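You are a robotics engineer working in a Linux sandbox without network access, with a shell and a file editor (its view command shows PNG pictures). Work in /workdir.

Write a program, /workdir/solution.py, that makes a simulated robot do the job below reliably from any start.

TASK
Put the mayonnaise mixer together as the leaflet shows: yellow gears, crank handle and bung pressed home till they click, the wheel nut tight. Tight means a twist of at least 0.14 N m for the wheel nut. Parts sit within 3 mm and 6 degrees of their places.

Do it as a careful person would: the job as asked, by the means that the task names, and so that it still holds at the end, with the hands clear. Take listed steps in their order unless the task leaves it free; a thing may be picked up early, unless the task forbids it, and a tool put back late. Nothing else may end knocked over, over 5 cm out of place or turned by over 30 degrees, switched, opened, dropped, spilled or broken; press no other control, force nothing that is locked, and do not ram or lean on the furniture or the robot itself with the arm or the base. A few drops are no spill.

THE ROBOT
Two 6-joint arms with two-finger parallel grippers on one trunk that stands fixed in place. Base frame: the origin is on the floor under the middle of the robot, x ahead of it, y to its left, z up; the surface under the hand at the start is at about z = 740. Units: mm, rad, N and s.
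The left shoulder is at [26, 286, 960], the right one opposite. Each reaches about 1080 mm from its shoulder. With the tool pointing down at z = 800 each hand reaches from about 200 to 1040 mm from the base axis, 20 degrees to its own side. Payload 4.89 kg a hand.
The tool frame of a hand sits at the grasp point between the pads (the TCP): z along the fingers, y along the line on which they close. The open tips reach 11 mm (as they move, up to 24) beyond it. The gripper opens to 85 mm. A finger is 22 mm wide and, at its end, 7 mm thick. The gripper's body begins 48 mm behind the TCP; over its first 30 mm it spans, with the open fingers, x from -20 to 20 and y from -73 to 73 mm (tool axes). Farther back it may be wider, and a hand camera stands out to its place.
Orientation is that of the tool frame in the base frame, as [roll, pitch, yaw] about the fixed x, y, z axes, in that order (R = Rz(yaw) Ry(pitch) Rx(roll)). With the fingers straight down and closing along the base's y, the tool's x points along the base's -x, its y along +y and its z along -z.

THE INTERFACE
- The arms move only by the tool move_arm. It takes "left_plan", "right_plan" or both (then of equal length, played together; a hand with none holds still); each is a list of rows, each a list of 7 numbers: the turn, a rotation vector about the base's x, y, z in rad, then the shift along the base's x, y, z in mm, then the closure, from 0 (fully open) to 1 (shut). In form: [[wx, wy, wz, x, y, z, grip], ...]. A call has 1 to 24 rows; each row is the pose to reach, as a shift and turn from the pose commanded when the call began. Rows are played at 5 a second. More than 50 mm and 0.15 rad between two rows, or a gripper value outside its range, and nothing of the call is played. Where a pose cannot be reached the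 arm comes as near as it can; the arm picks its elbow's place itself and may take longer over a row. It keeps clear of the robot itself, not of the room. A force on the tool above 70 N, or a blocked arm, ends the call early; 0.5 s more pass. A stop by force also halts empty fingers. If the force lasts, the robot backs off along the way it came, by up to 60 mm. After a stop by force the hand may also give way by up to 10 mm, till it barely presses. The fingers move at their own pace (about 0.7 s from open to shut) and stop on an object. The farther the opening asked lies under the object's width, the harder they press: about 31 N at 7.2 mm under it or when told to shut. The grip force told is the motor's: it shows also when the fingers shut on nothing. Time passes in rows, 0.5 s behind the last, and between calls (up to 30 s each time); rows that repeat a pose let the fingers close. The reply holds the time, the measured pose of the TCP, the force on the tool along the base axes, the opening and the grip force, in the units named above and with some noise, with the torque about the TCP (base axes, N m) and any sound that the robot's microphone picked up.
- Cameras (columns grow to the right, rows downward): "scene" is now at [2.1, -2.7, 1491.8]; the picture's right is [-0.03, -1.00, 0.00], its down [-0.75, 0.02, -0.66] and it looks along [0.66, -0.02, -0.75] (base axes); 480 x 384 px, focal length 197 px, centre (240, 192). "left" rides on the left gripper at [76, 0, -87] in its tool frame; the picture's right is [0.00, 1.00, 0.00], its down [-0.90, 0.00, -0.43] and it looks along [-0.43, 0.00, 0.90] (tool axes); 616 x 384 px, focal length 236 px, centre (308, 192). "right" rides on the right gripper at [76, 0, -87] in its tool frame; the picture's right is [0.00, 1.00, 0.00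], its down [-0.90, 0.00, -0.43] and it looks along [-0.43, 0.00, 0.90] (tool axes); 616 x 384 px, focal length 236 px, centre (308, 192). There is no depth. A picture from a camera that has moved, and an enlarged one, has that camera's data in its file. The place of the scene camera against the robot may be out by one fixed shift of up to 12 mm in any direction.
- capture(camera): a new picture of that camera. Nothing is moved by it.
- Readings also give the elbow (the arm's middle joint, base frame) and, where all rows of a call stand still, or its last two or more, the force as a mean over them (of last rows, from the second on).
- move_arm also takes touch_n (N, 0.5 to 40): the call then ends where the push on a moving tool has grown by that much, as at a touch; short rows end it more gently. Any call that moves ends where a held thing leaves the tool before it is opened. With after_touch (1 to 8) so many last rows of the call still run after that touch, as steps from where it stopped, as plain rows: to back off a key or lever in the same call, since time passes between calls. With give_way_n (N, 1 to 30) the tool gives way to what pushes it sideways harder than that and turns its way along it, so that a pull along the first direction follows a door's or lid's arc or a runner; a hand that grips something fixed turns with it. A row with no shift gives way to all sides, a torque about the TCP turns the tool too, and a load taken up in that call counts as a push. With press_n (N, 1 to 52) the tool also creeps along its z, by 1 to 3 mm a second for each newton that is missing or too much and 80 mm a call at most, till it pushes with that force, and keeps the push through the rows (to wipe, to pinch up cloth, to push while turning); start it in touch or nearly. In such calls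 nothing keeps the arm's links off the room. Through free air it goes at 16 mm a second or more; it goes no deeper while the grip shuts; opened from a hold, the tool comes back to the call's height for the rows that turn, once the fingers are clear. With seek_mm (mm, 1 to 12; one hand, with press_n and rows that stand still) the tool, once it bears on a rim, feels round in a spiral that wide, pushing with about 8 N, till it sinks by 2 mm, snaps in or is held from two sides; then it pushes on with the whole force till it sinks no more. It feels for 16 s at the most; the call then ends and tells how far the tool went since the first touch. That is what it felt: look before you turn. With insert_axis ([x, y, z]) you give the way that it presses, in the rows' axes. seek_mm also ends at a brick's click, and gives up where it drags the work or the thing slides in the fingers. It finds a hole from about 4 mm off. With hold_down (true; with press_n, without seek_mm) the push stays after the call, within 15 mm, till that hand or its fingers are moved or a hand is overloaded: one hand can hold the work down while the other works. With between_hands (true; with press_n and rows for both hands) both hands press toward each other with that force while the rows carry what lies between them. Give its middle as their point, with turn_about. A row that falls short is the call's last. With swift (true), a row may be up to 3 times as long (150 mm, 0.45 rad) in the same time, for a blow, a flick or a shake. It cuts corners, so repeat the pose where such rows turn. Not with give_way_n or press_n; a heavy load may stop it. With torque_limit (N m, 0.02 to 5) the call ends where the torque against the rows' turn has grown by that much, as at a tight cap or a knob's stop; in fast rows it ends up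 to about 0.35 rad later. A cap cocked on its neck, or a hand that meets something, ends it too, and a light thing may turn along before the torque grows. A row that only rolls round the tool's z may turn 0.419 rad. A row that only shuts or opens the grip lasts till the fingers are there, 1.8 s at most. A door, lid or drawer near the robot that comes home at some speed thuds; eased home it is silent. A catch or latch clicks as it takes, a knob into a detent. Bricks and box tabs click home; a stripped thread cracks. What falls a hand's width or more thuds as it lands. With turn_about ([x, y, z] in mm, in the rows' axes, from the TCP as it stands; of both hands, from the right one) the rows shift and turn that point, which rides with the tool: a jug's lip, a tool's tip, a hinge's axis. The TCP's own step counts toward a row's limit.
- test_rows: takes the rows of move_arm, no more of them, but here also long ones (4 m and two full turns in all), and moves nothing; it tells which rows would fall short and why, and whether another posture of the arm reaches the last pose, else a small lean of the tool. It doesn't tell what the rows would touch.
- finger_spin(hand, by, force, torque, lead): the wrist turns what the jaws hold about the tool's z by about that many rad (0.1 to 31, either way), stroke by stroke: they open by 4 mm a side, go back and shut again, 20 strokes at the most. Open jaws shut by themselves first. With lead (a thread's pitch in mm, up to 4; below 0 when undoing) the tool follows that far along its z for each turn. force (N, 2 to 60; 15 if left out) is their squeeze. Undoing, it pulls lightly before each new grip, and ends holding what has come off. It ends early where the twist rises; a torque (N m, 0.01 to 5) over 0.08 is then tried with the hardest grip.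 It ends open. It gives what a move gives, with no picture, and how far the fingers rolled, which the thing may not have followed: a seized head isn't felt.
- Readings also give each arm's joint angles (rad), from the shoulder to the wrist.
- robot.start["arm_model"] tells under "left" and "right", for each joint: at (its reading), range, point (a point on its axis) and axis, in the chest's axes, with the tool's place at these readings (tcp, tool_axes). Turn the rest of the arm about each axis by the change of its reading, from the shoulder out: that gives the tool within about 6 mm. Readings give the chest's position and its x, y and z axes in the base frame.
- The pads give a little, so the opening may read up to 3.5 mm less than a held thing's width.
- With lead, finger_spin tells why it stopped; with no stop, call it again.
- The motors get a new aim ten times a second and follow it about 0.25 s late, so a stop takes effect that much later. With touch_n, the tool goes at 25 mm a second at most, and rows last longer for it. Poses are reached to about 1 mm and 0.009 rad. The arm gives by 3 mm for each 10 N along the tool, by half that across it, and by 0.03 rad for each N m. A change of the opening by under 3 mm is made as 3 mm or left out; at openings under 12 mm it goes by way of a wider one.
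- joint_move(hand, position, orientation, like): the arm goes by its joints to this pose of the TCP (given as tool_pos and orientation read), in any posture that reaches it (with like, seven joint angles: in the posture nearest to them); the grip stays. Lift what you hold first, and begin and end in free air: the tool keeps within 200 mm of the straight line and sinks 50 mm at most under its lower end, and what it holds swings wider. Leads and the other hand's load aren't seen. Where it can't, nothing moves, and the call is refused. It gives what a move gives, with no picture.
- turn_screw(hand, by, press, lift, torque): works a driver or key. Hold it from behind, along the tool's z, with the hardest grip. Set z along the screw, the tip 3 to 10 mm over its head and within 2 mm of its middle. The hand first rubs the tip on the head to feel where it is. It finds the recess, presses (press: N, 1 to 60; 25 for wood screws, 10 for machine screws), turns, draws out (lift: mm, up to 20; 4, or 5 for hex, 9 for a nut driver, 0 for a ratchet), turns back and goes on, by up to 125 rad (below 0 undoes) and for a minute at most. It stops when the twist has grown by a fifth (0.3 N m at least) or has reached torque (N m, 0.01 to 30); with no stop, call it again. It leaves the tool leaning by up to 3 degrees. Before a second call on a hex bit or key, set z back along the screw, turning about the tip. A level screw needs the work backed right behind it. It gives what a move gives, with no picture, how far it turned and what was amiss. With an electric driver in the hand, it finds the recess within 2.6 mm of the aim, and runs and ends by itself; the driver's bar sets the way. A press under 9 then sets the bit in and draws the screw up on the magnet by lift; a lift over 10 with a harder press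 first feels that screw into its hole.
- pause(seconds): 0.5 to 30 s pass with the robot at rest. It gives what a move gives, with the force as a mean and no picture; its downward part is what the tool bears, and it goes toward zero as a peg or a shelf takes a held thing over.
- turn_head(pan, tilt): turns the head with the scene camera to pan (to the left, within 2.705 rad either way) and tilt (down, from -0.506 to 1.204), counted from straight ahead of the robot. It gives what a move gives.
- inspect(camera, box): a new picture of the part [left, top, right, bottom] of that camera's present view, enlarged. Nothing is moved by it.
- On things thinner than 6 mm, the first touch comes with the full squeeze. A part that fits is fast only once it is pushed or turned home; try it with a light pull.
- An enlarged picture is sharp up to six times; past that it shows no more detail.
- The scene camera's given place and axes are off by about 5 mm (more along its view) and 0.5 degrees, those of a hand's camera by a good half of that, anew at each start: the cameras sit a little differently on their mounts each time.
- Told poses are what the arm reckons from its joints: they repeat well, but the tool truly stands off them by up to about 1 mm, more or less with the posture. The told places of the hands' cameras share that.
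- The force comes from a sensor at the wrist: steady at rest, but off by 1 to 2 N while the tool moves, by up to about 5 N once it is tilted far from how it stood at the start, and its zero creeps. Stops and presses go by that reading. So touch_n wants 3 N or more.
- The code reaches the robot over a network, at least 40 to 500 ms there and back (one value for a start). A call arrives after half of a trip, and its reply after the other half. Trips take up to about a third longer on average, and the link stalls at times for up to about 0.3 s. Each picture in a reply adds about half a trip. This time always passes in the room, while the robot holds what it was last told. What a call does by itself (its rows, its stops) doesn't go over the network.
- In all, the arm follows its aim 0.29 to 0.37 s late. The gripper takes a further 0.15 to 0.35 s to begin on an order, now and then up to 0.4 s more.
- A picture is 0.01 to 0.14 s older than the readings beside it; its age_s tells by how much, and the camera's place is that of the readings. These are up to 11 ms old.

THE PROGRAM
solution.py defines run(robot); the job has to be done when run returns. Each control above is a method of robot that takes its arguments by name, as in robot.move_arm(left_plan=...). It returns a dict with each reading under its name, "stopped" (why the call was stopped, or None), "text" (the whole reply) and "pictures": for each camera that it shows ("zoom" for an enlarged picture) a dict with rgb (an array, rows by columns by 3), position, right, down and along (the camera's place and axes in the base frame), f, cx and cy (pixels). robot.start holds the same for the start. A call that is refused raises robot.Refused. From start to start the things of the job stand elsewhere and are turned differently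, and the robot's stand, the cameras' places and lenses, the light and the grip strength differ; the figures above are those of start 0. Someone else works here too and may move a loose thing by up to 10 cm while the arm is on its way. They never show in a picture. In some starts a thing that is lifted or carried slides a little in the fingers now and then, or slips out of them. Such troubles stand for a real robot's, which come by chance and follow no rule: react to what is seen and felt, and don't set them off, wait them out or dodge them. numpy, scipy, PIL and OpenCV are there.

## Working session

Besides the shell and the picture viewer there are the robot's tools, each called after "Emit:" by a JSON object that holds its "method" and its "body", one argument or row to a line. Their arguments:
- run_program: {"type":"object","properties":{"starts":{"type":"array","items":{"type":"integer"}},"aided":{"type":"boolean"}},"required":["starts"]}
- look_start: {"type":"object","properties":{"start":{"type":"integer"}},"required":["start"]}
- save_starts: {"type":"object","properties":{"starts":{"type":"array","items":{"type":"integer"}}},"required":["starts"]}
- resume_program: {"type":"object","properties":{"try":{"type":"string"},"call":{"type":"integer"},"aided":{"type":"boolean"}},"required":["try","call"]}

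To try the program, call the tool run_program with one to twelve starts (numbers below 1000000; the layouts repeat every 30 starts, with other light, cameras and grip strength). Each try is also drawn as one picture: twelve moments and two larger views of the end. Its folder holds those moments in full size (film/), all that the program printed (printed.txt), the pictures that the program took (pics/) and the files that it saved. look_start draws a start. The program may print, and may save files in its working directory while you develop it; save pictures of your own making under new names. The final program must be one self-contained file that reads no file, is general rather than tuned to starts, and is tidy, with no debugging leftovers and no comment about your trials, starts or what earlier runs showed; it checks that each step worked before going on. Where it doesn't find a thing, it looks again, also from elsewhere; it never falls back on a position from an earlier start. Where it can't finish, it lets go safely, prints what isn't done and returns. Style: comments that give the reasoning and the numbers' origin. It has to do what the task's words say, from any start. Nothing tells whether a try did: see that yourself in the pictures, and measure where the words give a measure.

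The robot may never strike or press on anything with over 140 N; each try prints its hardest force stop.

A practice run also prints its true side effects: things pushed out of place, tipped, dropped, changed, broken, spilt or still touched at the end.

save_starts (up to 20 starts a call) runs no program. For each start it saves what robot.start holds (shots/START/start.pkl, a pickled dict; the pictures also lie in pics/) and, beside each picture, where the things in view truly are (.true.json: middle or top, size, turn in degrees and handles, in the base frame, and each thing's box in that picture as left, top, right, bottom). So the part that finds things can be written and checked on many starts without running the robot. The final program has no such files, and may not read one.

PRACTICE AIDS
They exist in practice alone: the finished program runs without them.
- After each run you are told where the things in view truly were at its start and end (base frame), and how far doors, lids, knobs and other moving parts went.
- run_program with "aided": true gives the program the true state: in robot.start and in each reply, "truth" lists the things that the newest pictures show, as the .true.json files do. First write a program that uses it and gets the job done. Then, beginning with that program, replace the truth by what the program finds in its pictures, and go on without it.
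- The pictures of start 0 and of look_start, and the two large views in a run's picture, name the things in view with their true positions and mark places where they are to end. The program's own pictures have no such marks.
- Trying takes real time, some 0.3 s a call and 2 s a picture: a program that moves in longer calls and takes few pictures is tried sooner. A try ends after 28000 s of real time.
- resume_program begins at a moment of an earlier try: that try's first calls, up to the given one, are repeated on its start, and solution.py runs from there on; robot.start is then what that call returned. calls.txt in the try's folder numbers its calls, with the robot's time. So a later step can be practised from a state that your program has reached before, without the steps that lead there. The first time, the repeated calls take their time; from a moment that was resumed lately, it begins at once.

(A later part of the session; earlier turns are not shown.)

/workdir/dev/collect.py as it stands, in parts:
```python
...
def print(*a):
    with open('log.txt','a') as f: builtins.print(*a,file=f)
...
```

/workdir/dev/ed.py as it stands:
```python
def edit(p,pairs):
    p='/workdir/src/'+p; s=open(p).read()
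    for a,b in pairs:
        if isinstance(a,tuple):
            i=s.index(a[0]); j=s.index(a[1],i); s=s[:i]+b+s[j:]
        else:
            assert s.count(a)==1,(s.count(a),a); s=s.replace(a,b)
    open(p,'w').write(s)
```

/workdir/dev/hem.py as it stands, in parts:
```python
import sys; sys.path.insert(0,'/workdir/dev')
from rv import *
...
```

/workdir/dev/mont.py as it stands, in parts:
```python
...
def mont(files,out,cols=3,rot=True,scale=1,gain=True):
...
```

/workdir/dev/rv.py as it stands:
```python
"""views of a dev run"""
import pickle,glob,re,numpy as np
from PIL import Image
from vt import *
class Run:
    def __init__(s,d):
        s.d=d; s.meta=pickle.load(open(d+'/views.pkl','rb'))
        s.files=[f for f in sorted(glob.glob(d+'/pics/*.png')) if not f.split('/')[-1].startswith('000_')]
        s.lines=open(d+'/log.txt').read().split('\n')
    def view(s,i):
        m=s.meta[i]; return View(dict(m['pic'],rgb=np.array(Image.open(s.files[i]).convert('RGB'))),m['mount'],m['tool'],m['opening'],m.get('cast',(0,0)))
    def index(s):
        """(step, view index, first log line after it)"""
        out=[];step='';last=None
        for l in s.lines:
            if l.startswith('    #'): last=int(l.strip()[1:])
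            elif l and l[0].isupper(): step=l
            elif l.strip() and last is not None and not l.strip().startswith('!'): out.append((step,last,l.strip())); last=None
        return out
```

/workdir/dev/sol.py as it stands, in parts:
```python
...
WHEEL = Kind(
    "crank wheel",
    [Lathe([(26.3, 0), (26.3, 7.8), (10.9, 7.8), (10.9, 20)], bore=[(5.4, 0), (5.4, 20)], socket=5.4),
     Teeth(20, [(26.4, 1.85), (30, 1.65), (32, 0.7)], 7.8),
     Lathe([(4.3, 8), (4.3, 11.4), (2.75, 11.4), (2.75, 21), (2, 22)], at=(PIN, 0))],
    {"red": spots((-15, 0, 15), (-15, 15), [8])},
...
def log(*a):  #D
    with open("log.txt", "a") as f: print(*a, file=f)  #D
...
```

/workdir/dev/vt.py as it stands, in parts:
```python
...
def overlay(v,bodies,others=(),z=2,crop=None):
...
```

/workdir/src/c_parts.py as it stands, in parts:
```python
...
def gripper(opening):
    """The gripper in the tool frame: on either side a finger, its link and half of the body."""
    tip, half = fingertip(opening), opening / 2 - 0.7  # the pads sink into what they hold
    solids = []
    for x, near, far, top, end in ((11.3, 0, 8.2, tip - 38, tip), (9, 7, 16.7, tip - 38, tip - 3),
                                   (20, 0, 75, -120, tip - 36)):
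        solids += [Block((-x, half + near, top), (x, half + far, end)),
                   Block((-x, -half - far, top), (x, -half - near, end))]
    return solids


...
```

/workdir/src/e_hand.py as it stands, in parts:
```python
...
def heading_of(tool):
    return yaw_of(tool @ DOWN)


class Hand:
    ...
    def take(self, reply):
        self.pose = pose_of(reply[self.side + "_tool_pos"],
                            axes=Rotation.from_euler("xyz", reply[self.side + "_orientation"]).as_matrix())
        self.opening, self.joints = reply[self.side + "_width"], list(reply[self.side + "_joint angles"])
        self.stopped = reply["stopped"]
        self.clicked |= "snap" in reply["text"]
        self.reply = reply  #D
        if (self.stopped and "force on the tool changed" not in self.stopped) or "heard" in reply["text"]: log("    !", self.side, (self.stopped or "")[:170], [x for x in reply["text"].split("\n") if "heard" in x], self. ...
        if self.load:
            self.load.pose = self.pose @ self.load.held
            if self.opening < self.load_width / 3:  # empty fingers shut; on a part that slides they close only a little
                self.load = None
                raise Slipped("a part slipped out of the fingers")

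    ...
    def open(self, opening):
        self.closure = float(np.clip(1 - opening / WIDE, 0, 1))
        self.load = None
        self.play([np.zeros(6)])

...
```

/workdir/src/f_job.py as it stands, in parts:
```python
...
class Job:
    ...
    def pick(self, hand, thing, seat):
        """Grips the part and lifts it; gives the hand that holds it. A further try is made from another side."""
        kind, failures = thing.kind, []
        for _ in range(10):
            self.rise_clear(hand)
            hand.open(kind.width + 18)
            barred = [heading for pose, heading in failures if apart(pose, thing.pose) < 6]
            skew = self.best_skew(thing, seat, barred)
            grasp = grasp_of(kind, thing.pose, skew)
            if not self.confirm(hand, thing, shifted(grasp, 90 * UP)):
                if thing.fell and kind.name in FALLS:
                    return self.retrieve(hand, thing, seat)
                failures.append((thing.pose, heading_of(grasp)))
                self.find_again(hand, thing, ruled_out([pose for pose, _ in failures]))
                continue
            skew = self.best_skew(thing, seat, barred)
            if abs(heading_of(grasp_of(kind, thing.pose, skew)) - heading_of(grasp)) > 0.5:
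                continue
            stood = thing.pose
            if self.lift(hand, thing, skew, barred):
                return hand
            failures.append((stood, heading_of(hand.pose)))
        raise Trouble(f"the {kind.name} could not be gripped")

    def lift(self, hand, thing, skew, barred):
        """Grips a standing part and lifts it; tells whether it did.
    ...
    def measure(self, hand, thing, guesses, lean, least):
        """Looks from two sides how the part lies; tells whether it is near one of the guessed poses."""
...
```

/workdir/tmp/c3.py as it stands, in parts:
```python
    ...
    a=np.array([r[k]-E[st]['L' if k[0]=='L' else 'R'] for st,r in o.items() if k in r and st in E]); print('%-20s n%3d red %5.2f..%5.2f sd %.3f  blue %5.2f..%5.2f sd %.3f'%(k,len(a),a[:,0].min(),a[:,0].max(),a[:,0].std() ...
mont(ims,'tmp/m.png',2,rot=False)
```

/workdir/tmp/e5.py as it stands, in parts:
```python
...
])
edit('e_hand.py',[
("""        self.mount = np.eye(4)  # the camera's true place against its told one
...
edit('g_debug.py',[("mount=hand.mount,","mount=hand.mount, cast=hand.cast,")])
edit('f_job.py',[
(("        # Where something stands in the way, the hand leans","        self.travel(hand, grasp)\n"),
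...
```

```bash
cd /workdir && sed -n '/^CRANK WHEEL/,/^WHEEL NUT/p' runs/032_start45/log.txt | cut -c1-220 | grep -v "^    #" | head -60; grep calib runs/032_start45/log.txt; sed -n '/^DRIPPER/,/^NEEDLE/p' runs/032_start54/log.txt | cut -c1-160 | grep -v "^    #"
```

```text
CRANK WHEEL
  confirm crank wheel 0.7 [-0.1   0.05 -0.  ] -87.4 [0.51 0.6 ]
  room [0.94]
  foot 64.5 [ 707.4 -175.5  763.3] 0.67
  lay clear [ 520. -430.    0.]
  confirm crank wheel 0.49 [-1.   1.8 -0. ] -88.2 [0.32 0.43]
  room [30.74]
  pre 0.33 [-0.77  2.47] -88.0 heading -1.19 off [2.26 0.59 0.1 ]
  confirm crank wheel 0.47 [ 1.6   0.23 -0.  ] -88.1 [0.27 0.41]
  room [66.56]
  pre 0.33 [0.66 2.4 ] -88.3 heading -1.89 off [ 3.18  0.15 -0.1 ]
  confirm crank wheel 0.5 [-1.37 -0.23  0.  ] -88.2 [0.34 0.44]
  room [30.71]
  foot 64.5 [ 519.2 -428.6  763.9] 0.09
  lay clear [ 760. -430.    0.]
  confirm crank wheel 0.49 [-0.35  2.   -0.01] -88.2 [0.32 0.43]
  room [36.82]
  pre 0.27 [-0.74  2.34] -88.3 heading -1.19 off [2.24 0.59 0.41]
  confirm crank wheel 0.46 [ 1.95  0.13 -0.  ] -88.2 [0.25 0.37]
  room [35.36]
  pre 0.31 [0.61 2.31] -87.9 heading -1.89 off [ 2.61 -0.44  0.71]
  confirm crank wheel 0.48 [-1.58 -0.17  0.  ] -88.2 [0.31 0.42]
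  room [36.86]
    ! right stopped in row 1 (right hand): the held thing left the tool; the commanded pose is now the measured one [] [ 761.6 -427.7  770.8] 37.6 t 603.1
  foot 37.6 [ 761.6 -427.7  770.8] -0.08
  confirm crank wheel 0.49 [ 1.16 10.16 -0.03] -84.3 [0.31 0.42]
  room [28.55]
  foot 64.0 [ 761.4 -417.5  764.9] 0.96
  lay clear [ 520. -430.    0.]
    ! right stopped in row 8 (right hand): the held thing left the tool; the commanded pose is now the measured one ['heard: thud'] [ 519.6 -430.1  927.2] 52.4 t 645.9
  SLIPPED [ 519.85 -430.21  907.66]
  confirm crank wheel 0.07 [-3.94 -4.82 -0.  ] -86.0 [-0.15 -0.12]
  cast right [-0.05  0.02]
  finds crank wheel [(0.92, array([ 544., -451.])), (0.3, array([ 555., -432.]))]
  finds crank wheel [(0.56, array([ 538., -451.])), (0.36, array([ 554., -448.])), (0.34, array([ 540., -435.]))]
  measure crank wheel [(0.73, 0), (0.2, 164), (0.26, 160)] [ 545.   -451.36  751.18] [ 543.96 -451.1   755.  ]
  room [53.94]
  pre 0.71 [-0.39  0.07] -95.0 heading -1.31 off [ 0.78  0.06 -0.38]
  gripped 0.68 21.6 [ 0.76 -0.41 33.04] 28.7
  mixer 0.74 [0.26 0.14] -0.07
  refine lid 0.73 [-0.09 -0.11] 0.1
  refine yellow gear 0.74 [0.03 0.03] 0.1
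  grip 0.54 0.61 [ 0.04  0.04  0.02  0.25  0.1  -1.81] [-0.33  0.1   0.73  0.05 -0.08 -2.45] 
  mixer 0.82 [ 0.02 -0.17] 0.02
  aim [0, 0] miss [-0.38 -0.44] tilt 0.42 heading -0.13
  touch crank wheel 1.0 [-1.0, 0.1, 1.5]
  mixer 0.72 [0.17 0.2 ] 0.19
  result crank wheel 0.67 [ 0.31 -0.06  0.99] tilt 0.1 yaw 2.4 t 740.1
  refine crank wheel 0.67 [ 0.7  -0.14] 2.4
  wheel turn -24.8 0.6082638934733088 0.4940744419450054
WHEEL NUT
calib left [-0.55  0.08  3.13] [-1.89 -3.65 -1.52] [ 1.3  -2.82] 0.2
calib right [ 2.23 -1.69 -4.47] [-2.51  4.46  1.58] [ 0.32 -0.69] 0.2
DRIPPER
  confirm dripper 0.9 [1.11 0.06 0.  ] -0.0 
  room [9.67]
  pre 0.87 [ 0.17 -0.15] -0.0 heading -0.35 off [-0.11 -0.05 -0.15]
  gripped 0.84 44.1 [ 0.41  0.15 65.91] 35.0
  mixer 0.75 [-0.07 -0.04] 0.67
  refine lid 0.92 [-0.46 -0.27] 0.2
  grip 0.83 0.85 [ 0.04  0.05  0.04 -0.08  0.03  0.  ] [-0.22  0.04  0.32 -0.07 -0.03  0.  ] 
  mixer 0.67 [-0.27  0.6 ] 0.29
  aim [0, 0] miss [0.19 0.13] tilt 0.2 heading -0.03
  touch dripper 11.4 [0.3, -0.1, 0.5]
  MISS
  mixer 0.74 [0.31 0.23] 0.03
  refine lid 0.91 [-0.07 -0.08] 0.0
  grip 0.84 0.84 [-0.11 -0.04  0.    0.01 -0.    0.  ] [-0.18 -0.03  0.06  0.01 -0.03 -0.  ] 
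  mixer 0.67 [-0.37  0.23] 0.22
  aim [0, 0] miss [-0.11  0.35] tilt 0.34 heading -0.02
  touch dripper 11.6 [-0.1, -1.0, 1.0]
  MISS
  grip 0.82 0.82 [-0.28  0.16  0.01 -0.03  0.    0.  ] [-0.44  0.2   0.14 -0.06 -0.06  0.  ] 
  mixer 0.68 [-0.28  0.53] 0.16
  aim [1.2, 0] miss [-0.57  0.14] tilt 0.19 heading -0.03
  touch dripper 11.4 [0.0, 0.1, 0.5]
  MISS
  grip 0.82 0.83 [ 0.31 -0.13  0.05  0.    0.02 -0.  ] [ 0.   -0.11  0.39  0.   -0.06  0.  ] 
  mixer 0.69 [-0.26  0.21] 0.07
  aim [-1.2, 0] miss [-0.4  -0.84] tilt 0.2 heading -0.03
  touch dripper -0.6 [-0.1, -0.1, 1.2]
  mixer 0.68 [-0.05  0.07] 0.16
  result dripper 0.93 [ 0.87 -0.2  -0.35] tilt 1.0 yaw -0.0 t 723.3
  refine dripper 0.93 [ 1.56 -0.02] 0.0
NEEDLE
```

```bash
cd /workdir && python - <<'E'
import sys; sys.path.insert(0,'/workdir/dev')
from rv import *
r=Run('runs/032_start45')
idx=[(i,l) for s,i,l in r.index() if s=='CRANK WHEEL'][:5]
ims=[]
for i,l in idx[:4]:
    v=r.view(i); p=[t[1] for t in r.meta[i+1]['things'] if t[0]=='crank wheel'][0]
    print(i,l[:60],p[:3,3]); ims.append(overlay(v,[(WHEEL.solids,p)],z=1))
mont(ims,'tmp/m.png',2,gain=False)
E
```

```text
60 confirm crank wheel 0.7 [-0.1   0.05 -0.  ] -87.4 [0.51 0.6  [ 520.55 -430.22  745.2 ]
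61 confirm crank wheel 0.49 [-1.   1.8 -0. ] -88.2 [0.32 0.43] [ 519.55 -428.42  745.2 ]
62 pre 0.33 [-0.77  2.47] -88.0 heading -1.19 off [2.26 0.59 0. [ 519.55 -428.42  745.2 ]
63 confirm crank wheel 0.47 [ 1.6   0.23 -0.  ] -88.1 [0.27 0.4 [ 521.15 -428.19  745.2 ]
```

View /workdir/tmp/m.png

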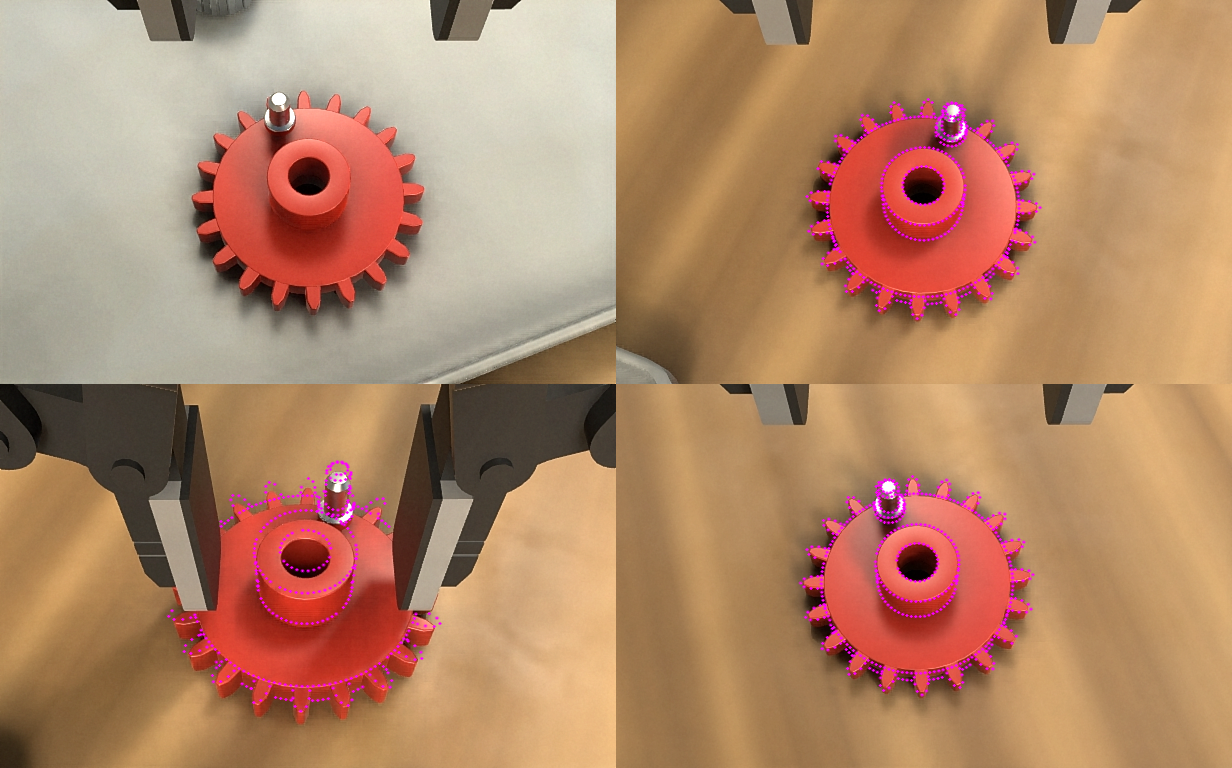

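```bash
cd /workdir && python - <<'E'
import sys; sys.path.insert(0,'dev')
from ed import edit
edit('c_parts.py',[("(20, 0, 75, -120, tip - 36)):","(20, 0, 75 - half, -120, tip - 36)):")])
edit('e_hand.py',[("""            if self.opening < self.load_width / 3:  # empty fingers shut; on a part that slides they close only a little
""","""            # Empty fingers shut; on a part that merely slides they close only a little.
            if self.opening < self.load_width / 3 or "left the tool" in (self.stopped or ""):
""")])
edit('f_job.py',[("""            failures.append((stood, heading_of(hand.pose)))
""","""            failures.append((stood, heading_of(hand.pose)))
            if thing.fell:  # one view can't tell whether it now stands in the tray or on the table
                self.measure(hand, thing, [thing.pose], 0.1, kind.least)
""")])
E
python - <<'E'
import sys; sys.path.insert(0,'/workdir/dev')
from rv import *
r=Run('runs/032_start45')
ix=r.index()
ids=[0]+[i for s,i,l in ix if s=='LID' and l.startswith('grip ')][:1]+[i for s,i,l in ix if s=='DRIPPER' and l.startswith('grip ')][:1]+[i for s,i,l in ix if s=='LID' and l.startswith('pre')][:1]
ims=[]
for i in ids:
    v=r.view(i); a=(v.rgb*min(3,235/np.percentile(v.rgb,99))).clip(0,255).astype('uint8').copy()
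    c,_=cv2.findContours(v.blind,cv2.RETR_LIST,cv2.CHAIN_APPROX_NONE); cv2.drawContours(a,c,-1,(255,0,255),1); ims.append(a)
mont(ims,'tmp/m.png',2,gain=False,scale=.8)
E
cat > dev/retr.py <<'E'
import glob,re,collections
C=collections.defaultdict(collections.Counter)
for d in sorted(glob.glob('/workdir/runs/0[1-3]*/log.txt')):
    n=int(d.split('runs/')[1][:3])
    if n<14 or n==15: continue
    step=None;k=0
    for l in open(d):
        if l[0].isupper() and not l.startswith('PLAN'):
            if step: C[step][k]+=1
            step=l.strip();k=0
        elif 'MISS' in l: k+=1
for s,c in C.items(): print(s,sorted(c.items()))
E
python dev/retr.py
```

```text
FIRST BEATER [(0, 96), (1, 2), (6, 1)]
SECOND BEATER [(0, 90), (1, 1)]
LID [(0, 89), (3, 1)]
FIRST GEAR [(0, 89)]
SECOND GEAR [(0, 89)]
CRANK WHEEL [(0, 86), (1, 2)]
WHEEL NUT [(0, 80), (1, 1)]
CRANK HANDLE [(0, 80)]
BUNG [(0, 79), (1, 1)]
DRIPPER [(0, 73), (1, 1), (3, 2)]
LAYOUT 1 torque [(0, 1)]
LAYOUT 7 torque [(0, 1)]
LAYOUT 8 None [(0, 1)]
LAYOUT 9 None [(0, 1)]
LAYOUT 10 None [(0, 1)]
LAYOUT 11 None [(0, 1)]
LAYOUT 12 None [(0, 1)]
LAYOUT 13 None [(0, 1)]
LAYOUT 14 None [(0, 1)]
LAYOUT 0 None [(0, 1)]
LAYOUT 2 None [(0, 1)]
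LAYOUT 3 None [(0, 1)]
DROP beater [638.94 315.8  919.99] [{'name': 'mixer beater', 'centre': [654.0, 255.0, 757.0], 'size': [38.0, 38.0, 103.0], 'yaw': 69.0, 'tilt': 90, 'foot_top_z': [731.0, 784.0]}] [(0, 1)]
DROP beater [549.54 231.71 922.22] [{'name': 'mixer beater', 'centre': [654.0, 255.0, 757.0], 'size': [38.0, 38.0, 103.0], 'yaw': 69.0, 'tilt': 90, 'foot_top_z': [731.0, 784.0]}, {'name': 'mixer beater', 'centre': [602.0, 318.0, 757.0], 'size': [38.0, 38.0, 103.0], 'yaw': -18.0, 'tilt': 90, 'foot_top_z': [731.0, 784.0]}] [(0, 1)]
DROP yellow gear [ 590.95 -378.01  896.59] [{'name': 'small gear', 'centre': [587.0, -377.0, 755.0], 'size': [46.0, 46.0, 22.0], 'yaw': -72.0, 'tilt': 0, 'foot_top_z': [744.0, 766.0]}] [(0, 1)]
DROP needle [ 770.2  -339.19  914.04] [{'name': 'dripper needle', 'centre': [491.0, -346.0, 756.0], 'size': [14.0, 14.0, 76.0], 'yaw': 66.0, 'tilt': 97, 'foot_top_z': [742.0, 769.0]}] [(0, 1)]
DROP bung [ 722.68 -396.91  900.75] [{'name': 'lid bung', 'centre': [747.0, -436.0, 757.0], 'size': [18.0, 18.0, 28.0], 'yaw': 125.0, 'tilt': 114, 'foot_top_z': [742.0, 772.0]}] [(0, 1)]
DROP yellow gear [ 553.88 -309.02  896.12] [{'name': 'small gear', 'centre': [557.0, -307.0, 755.0], 'size': [46.0, 46.0, 22.0], 'yaw': -72.0, 'tilt': 0, 'foot_top_z': [744.0, 766.0]}, {'name': 'small gear', 'centre': [587.0, -378.0, 755.0], 'size': [46.0, 46.0, 22.0], 'yaw': -72.0, 'tilt': 0, 'foot_top_z': [744.0, 766.0]}] [(0, 1)]
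DROP wheel nut [ 645.05 -330.01  901.52] [{'name': 'wheel nut', 'centre': [585.0, -296.0, 756.0], 'size': [23.0, 23.0, 15.0], 'yaw': -169.0, 'tilt': 90, 'foot_top_z': [743.0, 769.0]}] [(0, 1)]
DROP crank handle [ 662.26 -373.66  904.45] [{'name': 'crank handle', 'centre': [648.0, -339.0, 753.0], 'size': [18.0, 18.0, 33.0], 'yaw': -132.0, 'tilt': 88, 'foot_top_z': [741.0, 764.0]}] [(0, 1)]
DROP crank wheel [ 638.12 -315.88  896.18] [{'name': 'crank wheel', 'centre': [629.0, -301.0, 755.0], 'size': [64.0, 64.0, 22.0], 'yaw': -52.0, 'tilt': 0, 'foot_top_z': [744.0, 766.0]}] [(0, 1)]
DROP beater [616.95 391.55 928.43] [{'name': 'mixer beater', 'centre': [736.0, 348.0, 757.0], 'size': [38.0, 38.0, 103.0], 'yaw': -94.0, 'tilt': 90, 'foot_top_z': [731.0, 784.0]}] [(0, 1)]
DROP beater [701.   341.76 912.26] [{'name': 'mixer beater', 'centre': [736.0, 348.0, 757.0], 'size': [38.0, 38.0, 103.0], 'yaw': -94.0, 'tilt': 90, 'foot_top_z': [731.0, 784.0]}, {'name': 'mixer beater', 'centre': [694.0, 389.0, 757.0], 'size': [38.0, 38.0, 103.0], 'yaw': 124.0, 'tilt': 90, 'foot_top_z': [731.0, 784.0]}] [(0, 1)]
DROP needle [ 823.44 -326.03  917.95] [{'name': 'dripper needle', 'centre': [584.0, -350.0, 750.0], 'size': [14.0, 14.0, 76.0], 'yaw': 58.0, 'tilt': 88, 'foot_top_z': [741.0, 759.0]}] [(0, 1)]
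DROP dripper [ 749.33 -324.68  910.06] [{'name': 'oil dripper', 'centre': [735.0, -351.0, 759.0], 'size': [44.0, 44.0, 62.0], 'yaw': 27.0, 'tilt': 69, 'foot_top_z': [723.0, 795.0]}] [(0, 1)]
DROP crank wheel [ 719.63 -323.16  901.09] [{'name': 'crank wheel', 'centre': [603.0, -276.0, 776.0], 'size': [64.0, 64.0, 22.0], 'yaw': -120.0, 'tilt': 90, 'foot_top_z': [732.0, 820.0]}] [(0, 1)]
DROP bung [ 784.   -405.42  897.64] [{'name': 'lid bung', 'centre': [771.0, -414.0, 758.0], 'size': [18.0, 18.0, 28.0], 'yaw': 15.0, 'tilt': 180, 'foot_top_z': [744.0, 772.0]}] [(0, 1)]
DROP crank handle [ 683.79 -406.65  906.4 ] [{'name': 'crank handle', 'centre': [747.0, -420.0, 753.0], 'size': [18.0, 18.0, 33.0], 'yaw': 24.0, 'tilt': 88, 'foot_top_z': [741.0, 764.0]}] [(0, 1)]
DROP wheel nut [ 700.32 -339.63  898.56] [{'name': 'wheel nut', 'centre': [647.0, -324.0, 751.0], 'size': [23.0, 23.0, 15.0], 'yaw': -140.0, 'tilt': 180, 'foot_top_z': [744.0, 759.0]}] [(0, 1)]
DROP yellow gear [ 638.33 -388.41  899.1 ] [{'name': 'small gear', 'centre': [638.0, -357.0, 759.0], 'size': [46.0, 46.0, 22.0], 'yaw': -92.0, 'tilt': 10, 'foot_top_z': [744.0, 773.0]}] [(0, 1)]
DROP beater [553.41 360.99 899.24] [{'name': 'mixer beater', 'centre': [633.0, 320.0, 757.0], 'size': [38.0, 38.0, 103.0], 'yaw': 84.0, 'tilt': 90, 'foot_top_z': [731.0, 784.0]}] [(0, 1)]
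DROP beater [551.52 235.29 920.93] [{'name': 'mixer beater', 'centre': [633.0, 320.0, 757.0], 'size': [38.0, 38.0, 103.0], 'yaw': 84.0, 'tilt': 90, 'foot_top_z': [731.0, 784.0]}, {'name': 'mixer beater', 'centre': [616.0, 220.0, 758.0], 'size': [38.0, 38.0, 103.0], 'yaw': -166.0, 'tilt': 89, 'foot_top_z': [730.0, 785.0]}] [(0, 1)]
DROP yellow gear [ 546.5  -258.27  902.84] [{'name': 'small gear', 'centre': [542.0, -236.0, 755.0], 'size': [46.0, 46.0, 22.0], 'yaw': -69.0, 'tilt': 0, 'foot_top_z': [744.0, 766.0]}] [(0, 1)]
DROP bung [ 729.   -342.93  896.4 ] [{'name': 'lid bung', 'centre': [709.0, -326.0, 753.0], 'size': [18.0, 18.0, 28.0], 'yaw': -131.0, 'tilt': 90, 'foot_top_z': [740.0, 765.0]}] [(0, 1)]
DROP dripper [ 753.92 -254.66  907.36] [{'name': 'oil dripper', 'centre': [693.0, -248.0, 759.0], 'size': [44.0, 44.0, 62.0], 'yaw': -69.0, 'tilt': 69, 'foot_top_z': [723.0, 795.0]}] [(0, 1)]
DROP crank handle [ 638.67 -315.11  896.91] [{'name': 'crank handle', 'centre': [640.0, -371.0, 753.0], 'size': [18.0, 18.0, 33.0], 'yaw': 28.0, 'tilt': 88, 'foot_top_z': [740.0, 765.0]}] [(0, 1)]
DROP needle [ 655.   -269.97  920.66] [{'name': 'dripper needle', 'centre': [640.0, -342.0, 750.0], 'size': [14.0, 14.0, 76.0], 'yaw': 114.0, 'tilt': 88, 'foot_top_z': [740.0, 760.0]}] [(0, 1)]
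DROP yellow gear [ 550.88 -299.84  900.13] [{'name': 'small gear', 'centre': [542.0, -236.0, 755.0], 'size': [46.0, 46.0, 22.0], 'yaw': -69.0, 'tilt': 0, 'foot_top_z': [744.0, 766.0]}, {'name': 'small gear', 'centre': [557.0, -302.0, 755.0], 'size': [46.0, 46.0, 22.0], 'yaw': -103.0, 'tilt': 0, 'foot_top_z': [744.0, 766.0]}] [(0, 1)]
DROP crank wheel [ 655.66 -236.2   904.78] [{'name': 'crank wheel', 'centre': [616.0, -196.0, 754.0], 'size': [64.0, 64.0, 22.0], 'yaw': 149.0, 'tilt': 176, 'foot_top_z': [741.0, 767.0]}] [(0, 1)]
DROP beater [629.65 324.99 904.62] [{'name': 'mixer beater', 'centre': [661.0, 266.0, 757.0], 'size': [38.0, 38.0, 103.0], 'yaw': -153.0, 'tilt': 90, 'foot_top_z': [731.0, 784.0]}] [(0, 1)]
DROP beater [654.6  255.22 907.98] [{'name': 'mixer beater', 'centre': [661.0, 265.0, 757.0], 'size': [38.0, 38.0, 103.0], 'yaw': -153.0, 'tilt': 90, 'foot_top_z': [731.0, 784.0]}, {'name': 'mixer beater', 'centre': [623.0, 234.0, 758.0], 'size': [38.0, 38.0, 103.0], 'yaw': -27.0, 'tilt': 89, 'foot_top_z': [730.0, 785.0]}] [(0, 1)]
DROP bung [ 695.25 -390.07  908.42] [{'name': 'lid bung', 'centre': [709.0, -388.0, 753.0], 'size': [18.0, 18.0, 28.0], 'yaw': -150.0, 'tilt': 90, 'foot_top_z': [742.0, 763.0]}] [(0, 1)]
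DROP dripper [ 740.31 -252.19  905.24] [{'name': 'oil dripper', 'centre': [737.0, -260.0, 759.0], 'size': [44.0, 44.0, 62.0], 'yaw': -12.0, 'tilt': 69, 'foot_top_z': [719.0, 799.0]}] [(0, 1)]
DROP yellow gear [ 563.32 -300.13  898.15] [{'name': 'small gear', 'centre': [568.0, -301.0, 755.0], 'size': [46.0, 46.0, 22.0], 'yaw': -84.0, 'tilt': 0, 'foot_top_z': [744.0, 766.0]}] [(0, 1)]
DROP yellow gear [ 569.08 -350.05  896.25] [{'name': 'small gear', 'centre': [568.0, -301.0, 755.0], 'size': [46.0, 46.0, 22.0], 'yaw': -84.0, 'tilt': 0, 'foot_top_z': [744.0, 766.0]}, {'name': 'small gear', 'centre': [575.0, -323.0, 764.0], 'size': [46.0, 46.0, 22.0], 'yaw': 78.0, 'tilt': 112, 'foot_top_z': [737.0, 792.0]}] [(0, 1)]
DROP needle [ 734.48 -366.95  903.44] [{'name': 'dripper needle', 'centre': [672.0, -599.0, 746.0], 'size': [14.0, 14.0, 76.0], 'yaw': 170.0, 'tilt': 88, 'foot_top_z': [735.0, 757.0]}] [(0, 1)]
DROP crank handle [ 639.92 -404.49  904.55] [{'name': 'crank handle', 'centre': [689.0, -371.0, 752.0], 'size': [18.0, 18.0, 33.0], 'yaw': 159.0, 'tilt': 89, 'foot_top_z': [740.0, 765.0]}] [(0, 1)]
DROP wheel nut [ 653.44 -342.03  902.06] [{'name': 'wheel nut', 'centre': [651.0, -338.0, 751.0], 'size': [23.0, 23.0, 15.0], 'yaw': -57.0, 'tilt': 0, 'foot_top_z': [744.0, 759.0]}] [(0, 1)]
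DROP beater [524.87 327.93 905.22] [{'name': 'mixer beater', 'centre': [570.0, 363.0, 758.0], 'size': [38.0, 38.0, 103.0], 'yaw': 23.0, 'tilt': 89, 'foot_top_z': [730.0, 785.0]}] [(0, 1)]
DROP beater [591.51 170.55 922.8 ] [{'name': 'mixer beater', 'centre': [570.0, 363.0, 758.0], 'size': [38.0, 38.0, 103.0], 'yaw': 23.0, 'tilt': 89, 'foot_top_z': [730.0, 785.0]}, {'name': 'mixer beater', 'centre': [566.0, 152.0, 758.0], 'size': [38.0, 38.0, 103.0], 'yaw': 13.0, 'tilt': 89, 'foot_top_z': [730.0, 785.0]}] [(0, 1)]
DROP yellow gear [ 542.79 -305.55  904.37] [{'name': 'small gear', 'centre': [549.0, -306.0, 755.0], 'size': [46.0, 46.0, 22.0], 'yaw': -100.0, 'tilt': 0, 'foot_top_z': [744.0, 766.0]}] [(0, 1)]
DROP wheel nut [ 649.98 -356.45  898.85] [{'name': 'wheel nut', 'centre': [645.0, -362.0, 751.0], 'size': [23.0, 23.0, 15.0], 'yaw': -87.0, 'tilt': 0, 'foot_top_z': [744.0, 759.0]}] [(0, 1)]
DROP bung [ 710.49 -427.07  902.35] [{'name': 'lid bung', 'centre': [667.0, -322.0, 757.0], 'size': [18.0, 18.0, 28.0], 'yaw': -68.0, 'tilt': 42, 'foot_top_z': [740.0, 775.0]}] [(0, 1)]
DROP crank handle [ 664.51 -416.97  903.03] [{'name': 'crank handle', 'centre': [644.0, -454.0, 753.0], 'size': [18.0, 18.0, 33.0], 'yaw': 173.0, 'tilt': 88, 'foot_top_z': [740.0, 765.0]}] [(0, 1)]
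DROP yellow gear [ 571.49 -407.26  904.37] [{'name': 'small gear', 'centre': [549.0, -306.0, 755.0], 'size': [46.0, 46.0, 22.0], 'yaw': -100.0, 'tilt': 0, 'foot_top_z': [744.0, 766.0]}, {'name': 'small gear', 'centre': [542.0, -501.0, 751.0], 'size': [46.0, 46.0, 22.0], 'yaw': -92.0, 'tilt': 0, 'foot_top_z': [740.0, 762.0]}] [(0, 1)]
DROP needle [ 753.99 -303.68  926.74] [{'name': 'dripper needle', 'centre': [610.0, -485.0, 759.0], 'size': [14.0, 14.0, 76.0], 'yaw': -13.0, 'tilt': 104, 'foot_top_z': [741.0, 778.0]}] [(0, 1)]
DROP dripper [ 746.5  -301.28  897.82] [{'name': 'oil dripper', 'centre': [708.0, -293.0, 759.0], 'size': [44.0, 44.0, 62.0], 'yaw': -111.0, 'tilt': 69, 'foot_top_z': [723.0, 795.0]}] [(0, 1)]
DROP beater [657.07 340.68 925.78] [{'name': 'mixer beater', 'centre': [677.0, 341.0, 757.0], 'size': [38.0, 38.0, 103.0], 'yaw': -2.0, 'tilt': 90, 'foot_top_z': [731.0, 784.0]}] [(0, 1)]
DROP beater [694.09 331.76 908.82] [{'name': 'mixer beater', 'centre': [580.0, 333.0, 758.0], 'size': [38.0, 38.0, 103.0], 'yaw': -94.0, 'tilt': 89, 'foot_top_z': [730.0, 785.0]}, {'name': 'mixer beater', 'centre': [679.0, 342.0, 757.0], 'size': [38.0, 38.0, 103.0], 'yaw': -6.0, 'tilt': 90, 'foot_top_z': [731.0, 784.0]}] [(0, 1)]
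DROP crank handle [ 704.86 -383.    897.54] [{'name': 'crank handle', 'centre': [705.0, -436.0, 753.0], 'size': [18.0, 18.0, 33.0], 'yaw': 5.0, 'tilt': 88, 'foot_top_z': [740.0, 765.0]}] [(0, 1)]
DROP yellow gear [ 657.19 -375.12  904.88] [{'name': 'small gear', 'centre': [647.0, -377.0, 755.0], 'size': [46.0, 46.0, 22.0], 'yaw': -97.0, 'tilt': 0, 'foot_top_z': [744.0, 766.0]}] [(0, 1)]
DROP dripper [ 770.94 -306.37  898.73] [{'name': 'oil dripper', 'centre': [811.0, -321.0, 759.0], 'size': [44.0, 44.0, 62.0], 'yaw': -9.0, 'tilt': 68, 'foot_top_z': [725.0, 794.0]}] [(0, 1)]
DROP wheel nut [ 777.26 -364.6   898.09] [{'name': 'wheel nut', 'centre': [793.0, -348.0, 756.0], 'size': [23.0, 23.0, 15.0], 'yaw': -140.0, 'tilt': 90, 'foot_top_z': [739.0, 772.0]}] [(0, 1)]
DROP yellow gear [ 631.89 -324.19  903.72] [{'name': 'small gear', 'centre': [616.0, -376.0, 758.0], 'size': [46.0, 46.0, 22.0], 'yaw': 32.0, 'tilt': 135, 'foot_top_z': [733.0, 783.0]}, {'name': 'small gear', 'centre': [647.0, -378.0, 755.0], 'size': [46.0, 46.0, 22.0], 'yaw': -94.0, 'tilt': 0, 'foot_top_z': [744.0, 766.0]}] [(0, 1)]
DROP needle [ 834.32 -326.65  922.64] [{'name': 'dripper needle', 'centre': [699.0, -404.0, 750.0], 'size': [14.0, 14.0, 76.0], 'yaw': 93.0, 'tilt': 88, 'foot_top_z': [741.0, 759.0]}] [(0, 1)]
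DROP bung [ 764.53 -395.46  901.45] [{'name': 'lid bung', 'centre': [829.0, -412.0, 753.0], 'size': [18.0, 18.0, 28.0], 'yaw': -156.0, 'tilt': 90, 'foot_top_z': [740.0, 765.0]}] [(0, 1)]
TRY [440, 0, 1060] 45 90 0 [(0, 1)]
TRY [440, 0, 1060] 45 90 3 [(0, 1)]
TRY [440, 0, 1060] 45 180 0 [(0, 1)]
TRY [440, 0, 1060] 45 180 3 [(0, 1)]
TRY [440, 0, 1060] 80 90 0 [(0, 1)]
TRY [440, 0, 1060] 80 90 3 [(0, 1)]
TRY [440, 0, 1060] 80 180 0 [(0, 1)]
TRY [440, 0, 1060] 80 180 3 [(0, 1)]
TRY [520, -120, 1100] 45 90 0 [(0, 1)]
TRY [520, -120, 1100] 45 90 3 [(0, 1)]
TRY [520, -120, 1100] 45 180 0 [(0, 1)]
TRY [520, -120, 1100] 45 180 3 [(0, 1)]
TRY [520, -120, 1100] 80 90 0 [(0, 1)]
TRY [520, -120, 1100] 80 90 3 [(0, 1)]
TRY [520, -120, 1100] 80 180 0 [(0, 1)]
TRY right 69 1 [(0, 1)]
TRY right 69 -1 [(0, 1)]
TRY right 90 1 [(0, 1)]
TRY right 90 -1 [(0, 1)]
TRY right 135 1 [(0, 1)]
TRY right 135 -1 [(0, 1)]
TRY right 180 1 [(0, 1)]
TRY right 180 -1 [(0, 1)]
TRY left 69 1 [(0, 1)]
TRY left 69 -1 [(0, 1)]
TRY left 90 1 [(0, 1)]
TRY left 90 -1 [(0, 1)]
TRY left 135 1 [(0, 1)]
TRY left 135 -1 [(0, 1)]
TRY left 180 1 [(0, 1)]
```

View /workdir/tmp/m.png

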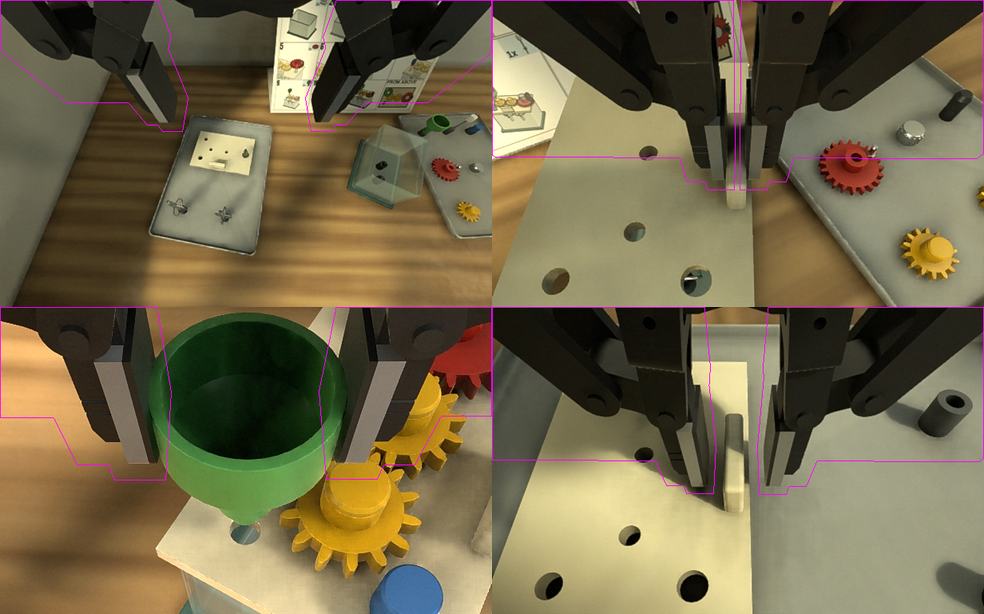

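```bash
cd /workdir && ls && ls keep runs | head -80
```

```text
dev
keep
pics
runs
shots
solution.py
src
start0
tmp
keep:
sol_014_final.py
sol_017_final.py
sol_028_final.py
sol_032_final.py
src_017
src_028

runs:
001_start0
003_start0
004_start0
005_start0
006_start0
007_start0
008_start0
009_start1
009_start2
009_start3
009_start4
009_start5
009_start6
010_start10
010_start11
010_start12
010_start13
010_start14
010_start30
010_start31
010_start32
010_start33
010_start7
010_start8
010_start9
011_start0
011_start1
011_start10
011_start12
011_start2
011_start3
011_start4
011_start5
011_start6
011_start7
011_start8
011_start9
012_start0
012_start1
012_start2
012_start3
013_start1
013_start10
013_start13
013_start14
013_start2
013_start31
013_start4
013_start5
013_start6
013_start7
013_start8
013_start9
014_start11
014_start12
014_start30
014_start31
014_start32
014_start33
014_start34
014_start35
014_start36
014_start37
014_start38
014_start39
015_start40
015_start41
015_start42
015_start43
015_start44
015_start60
```

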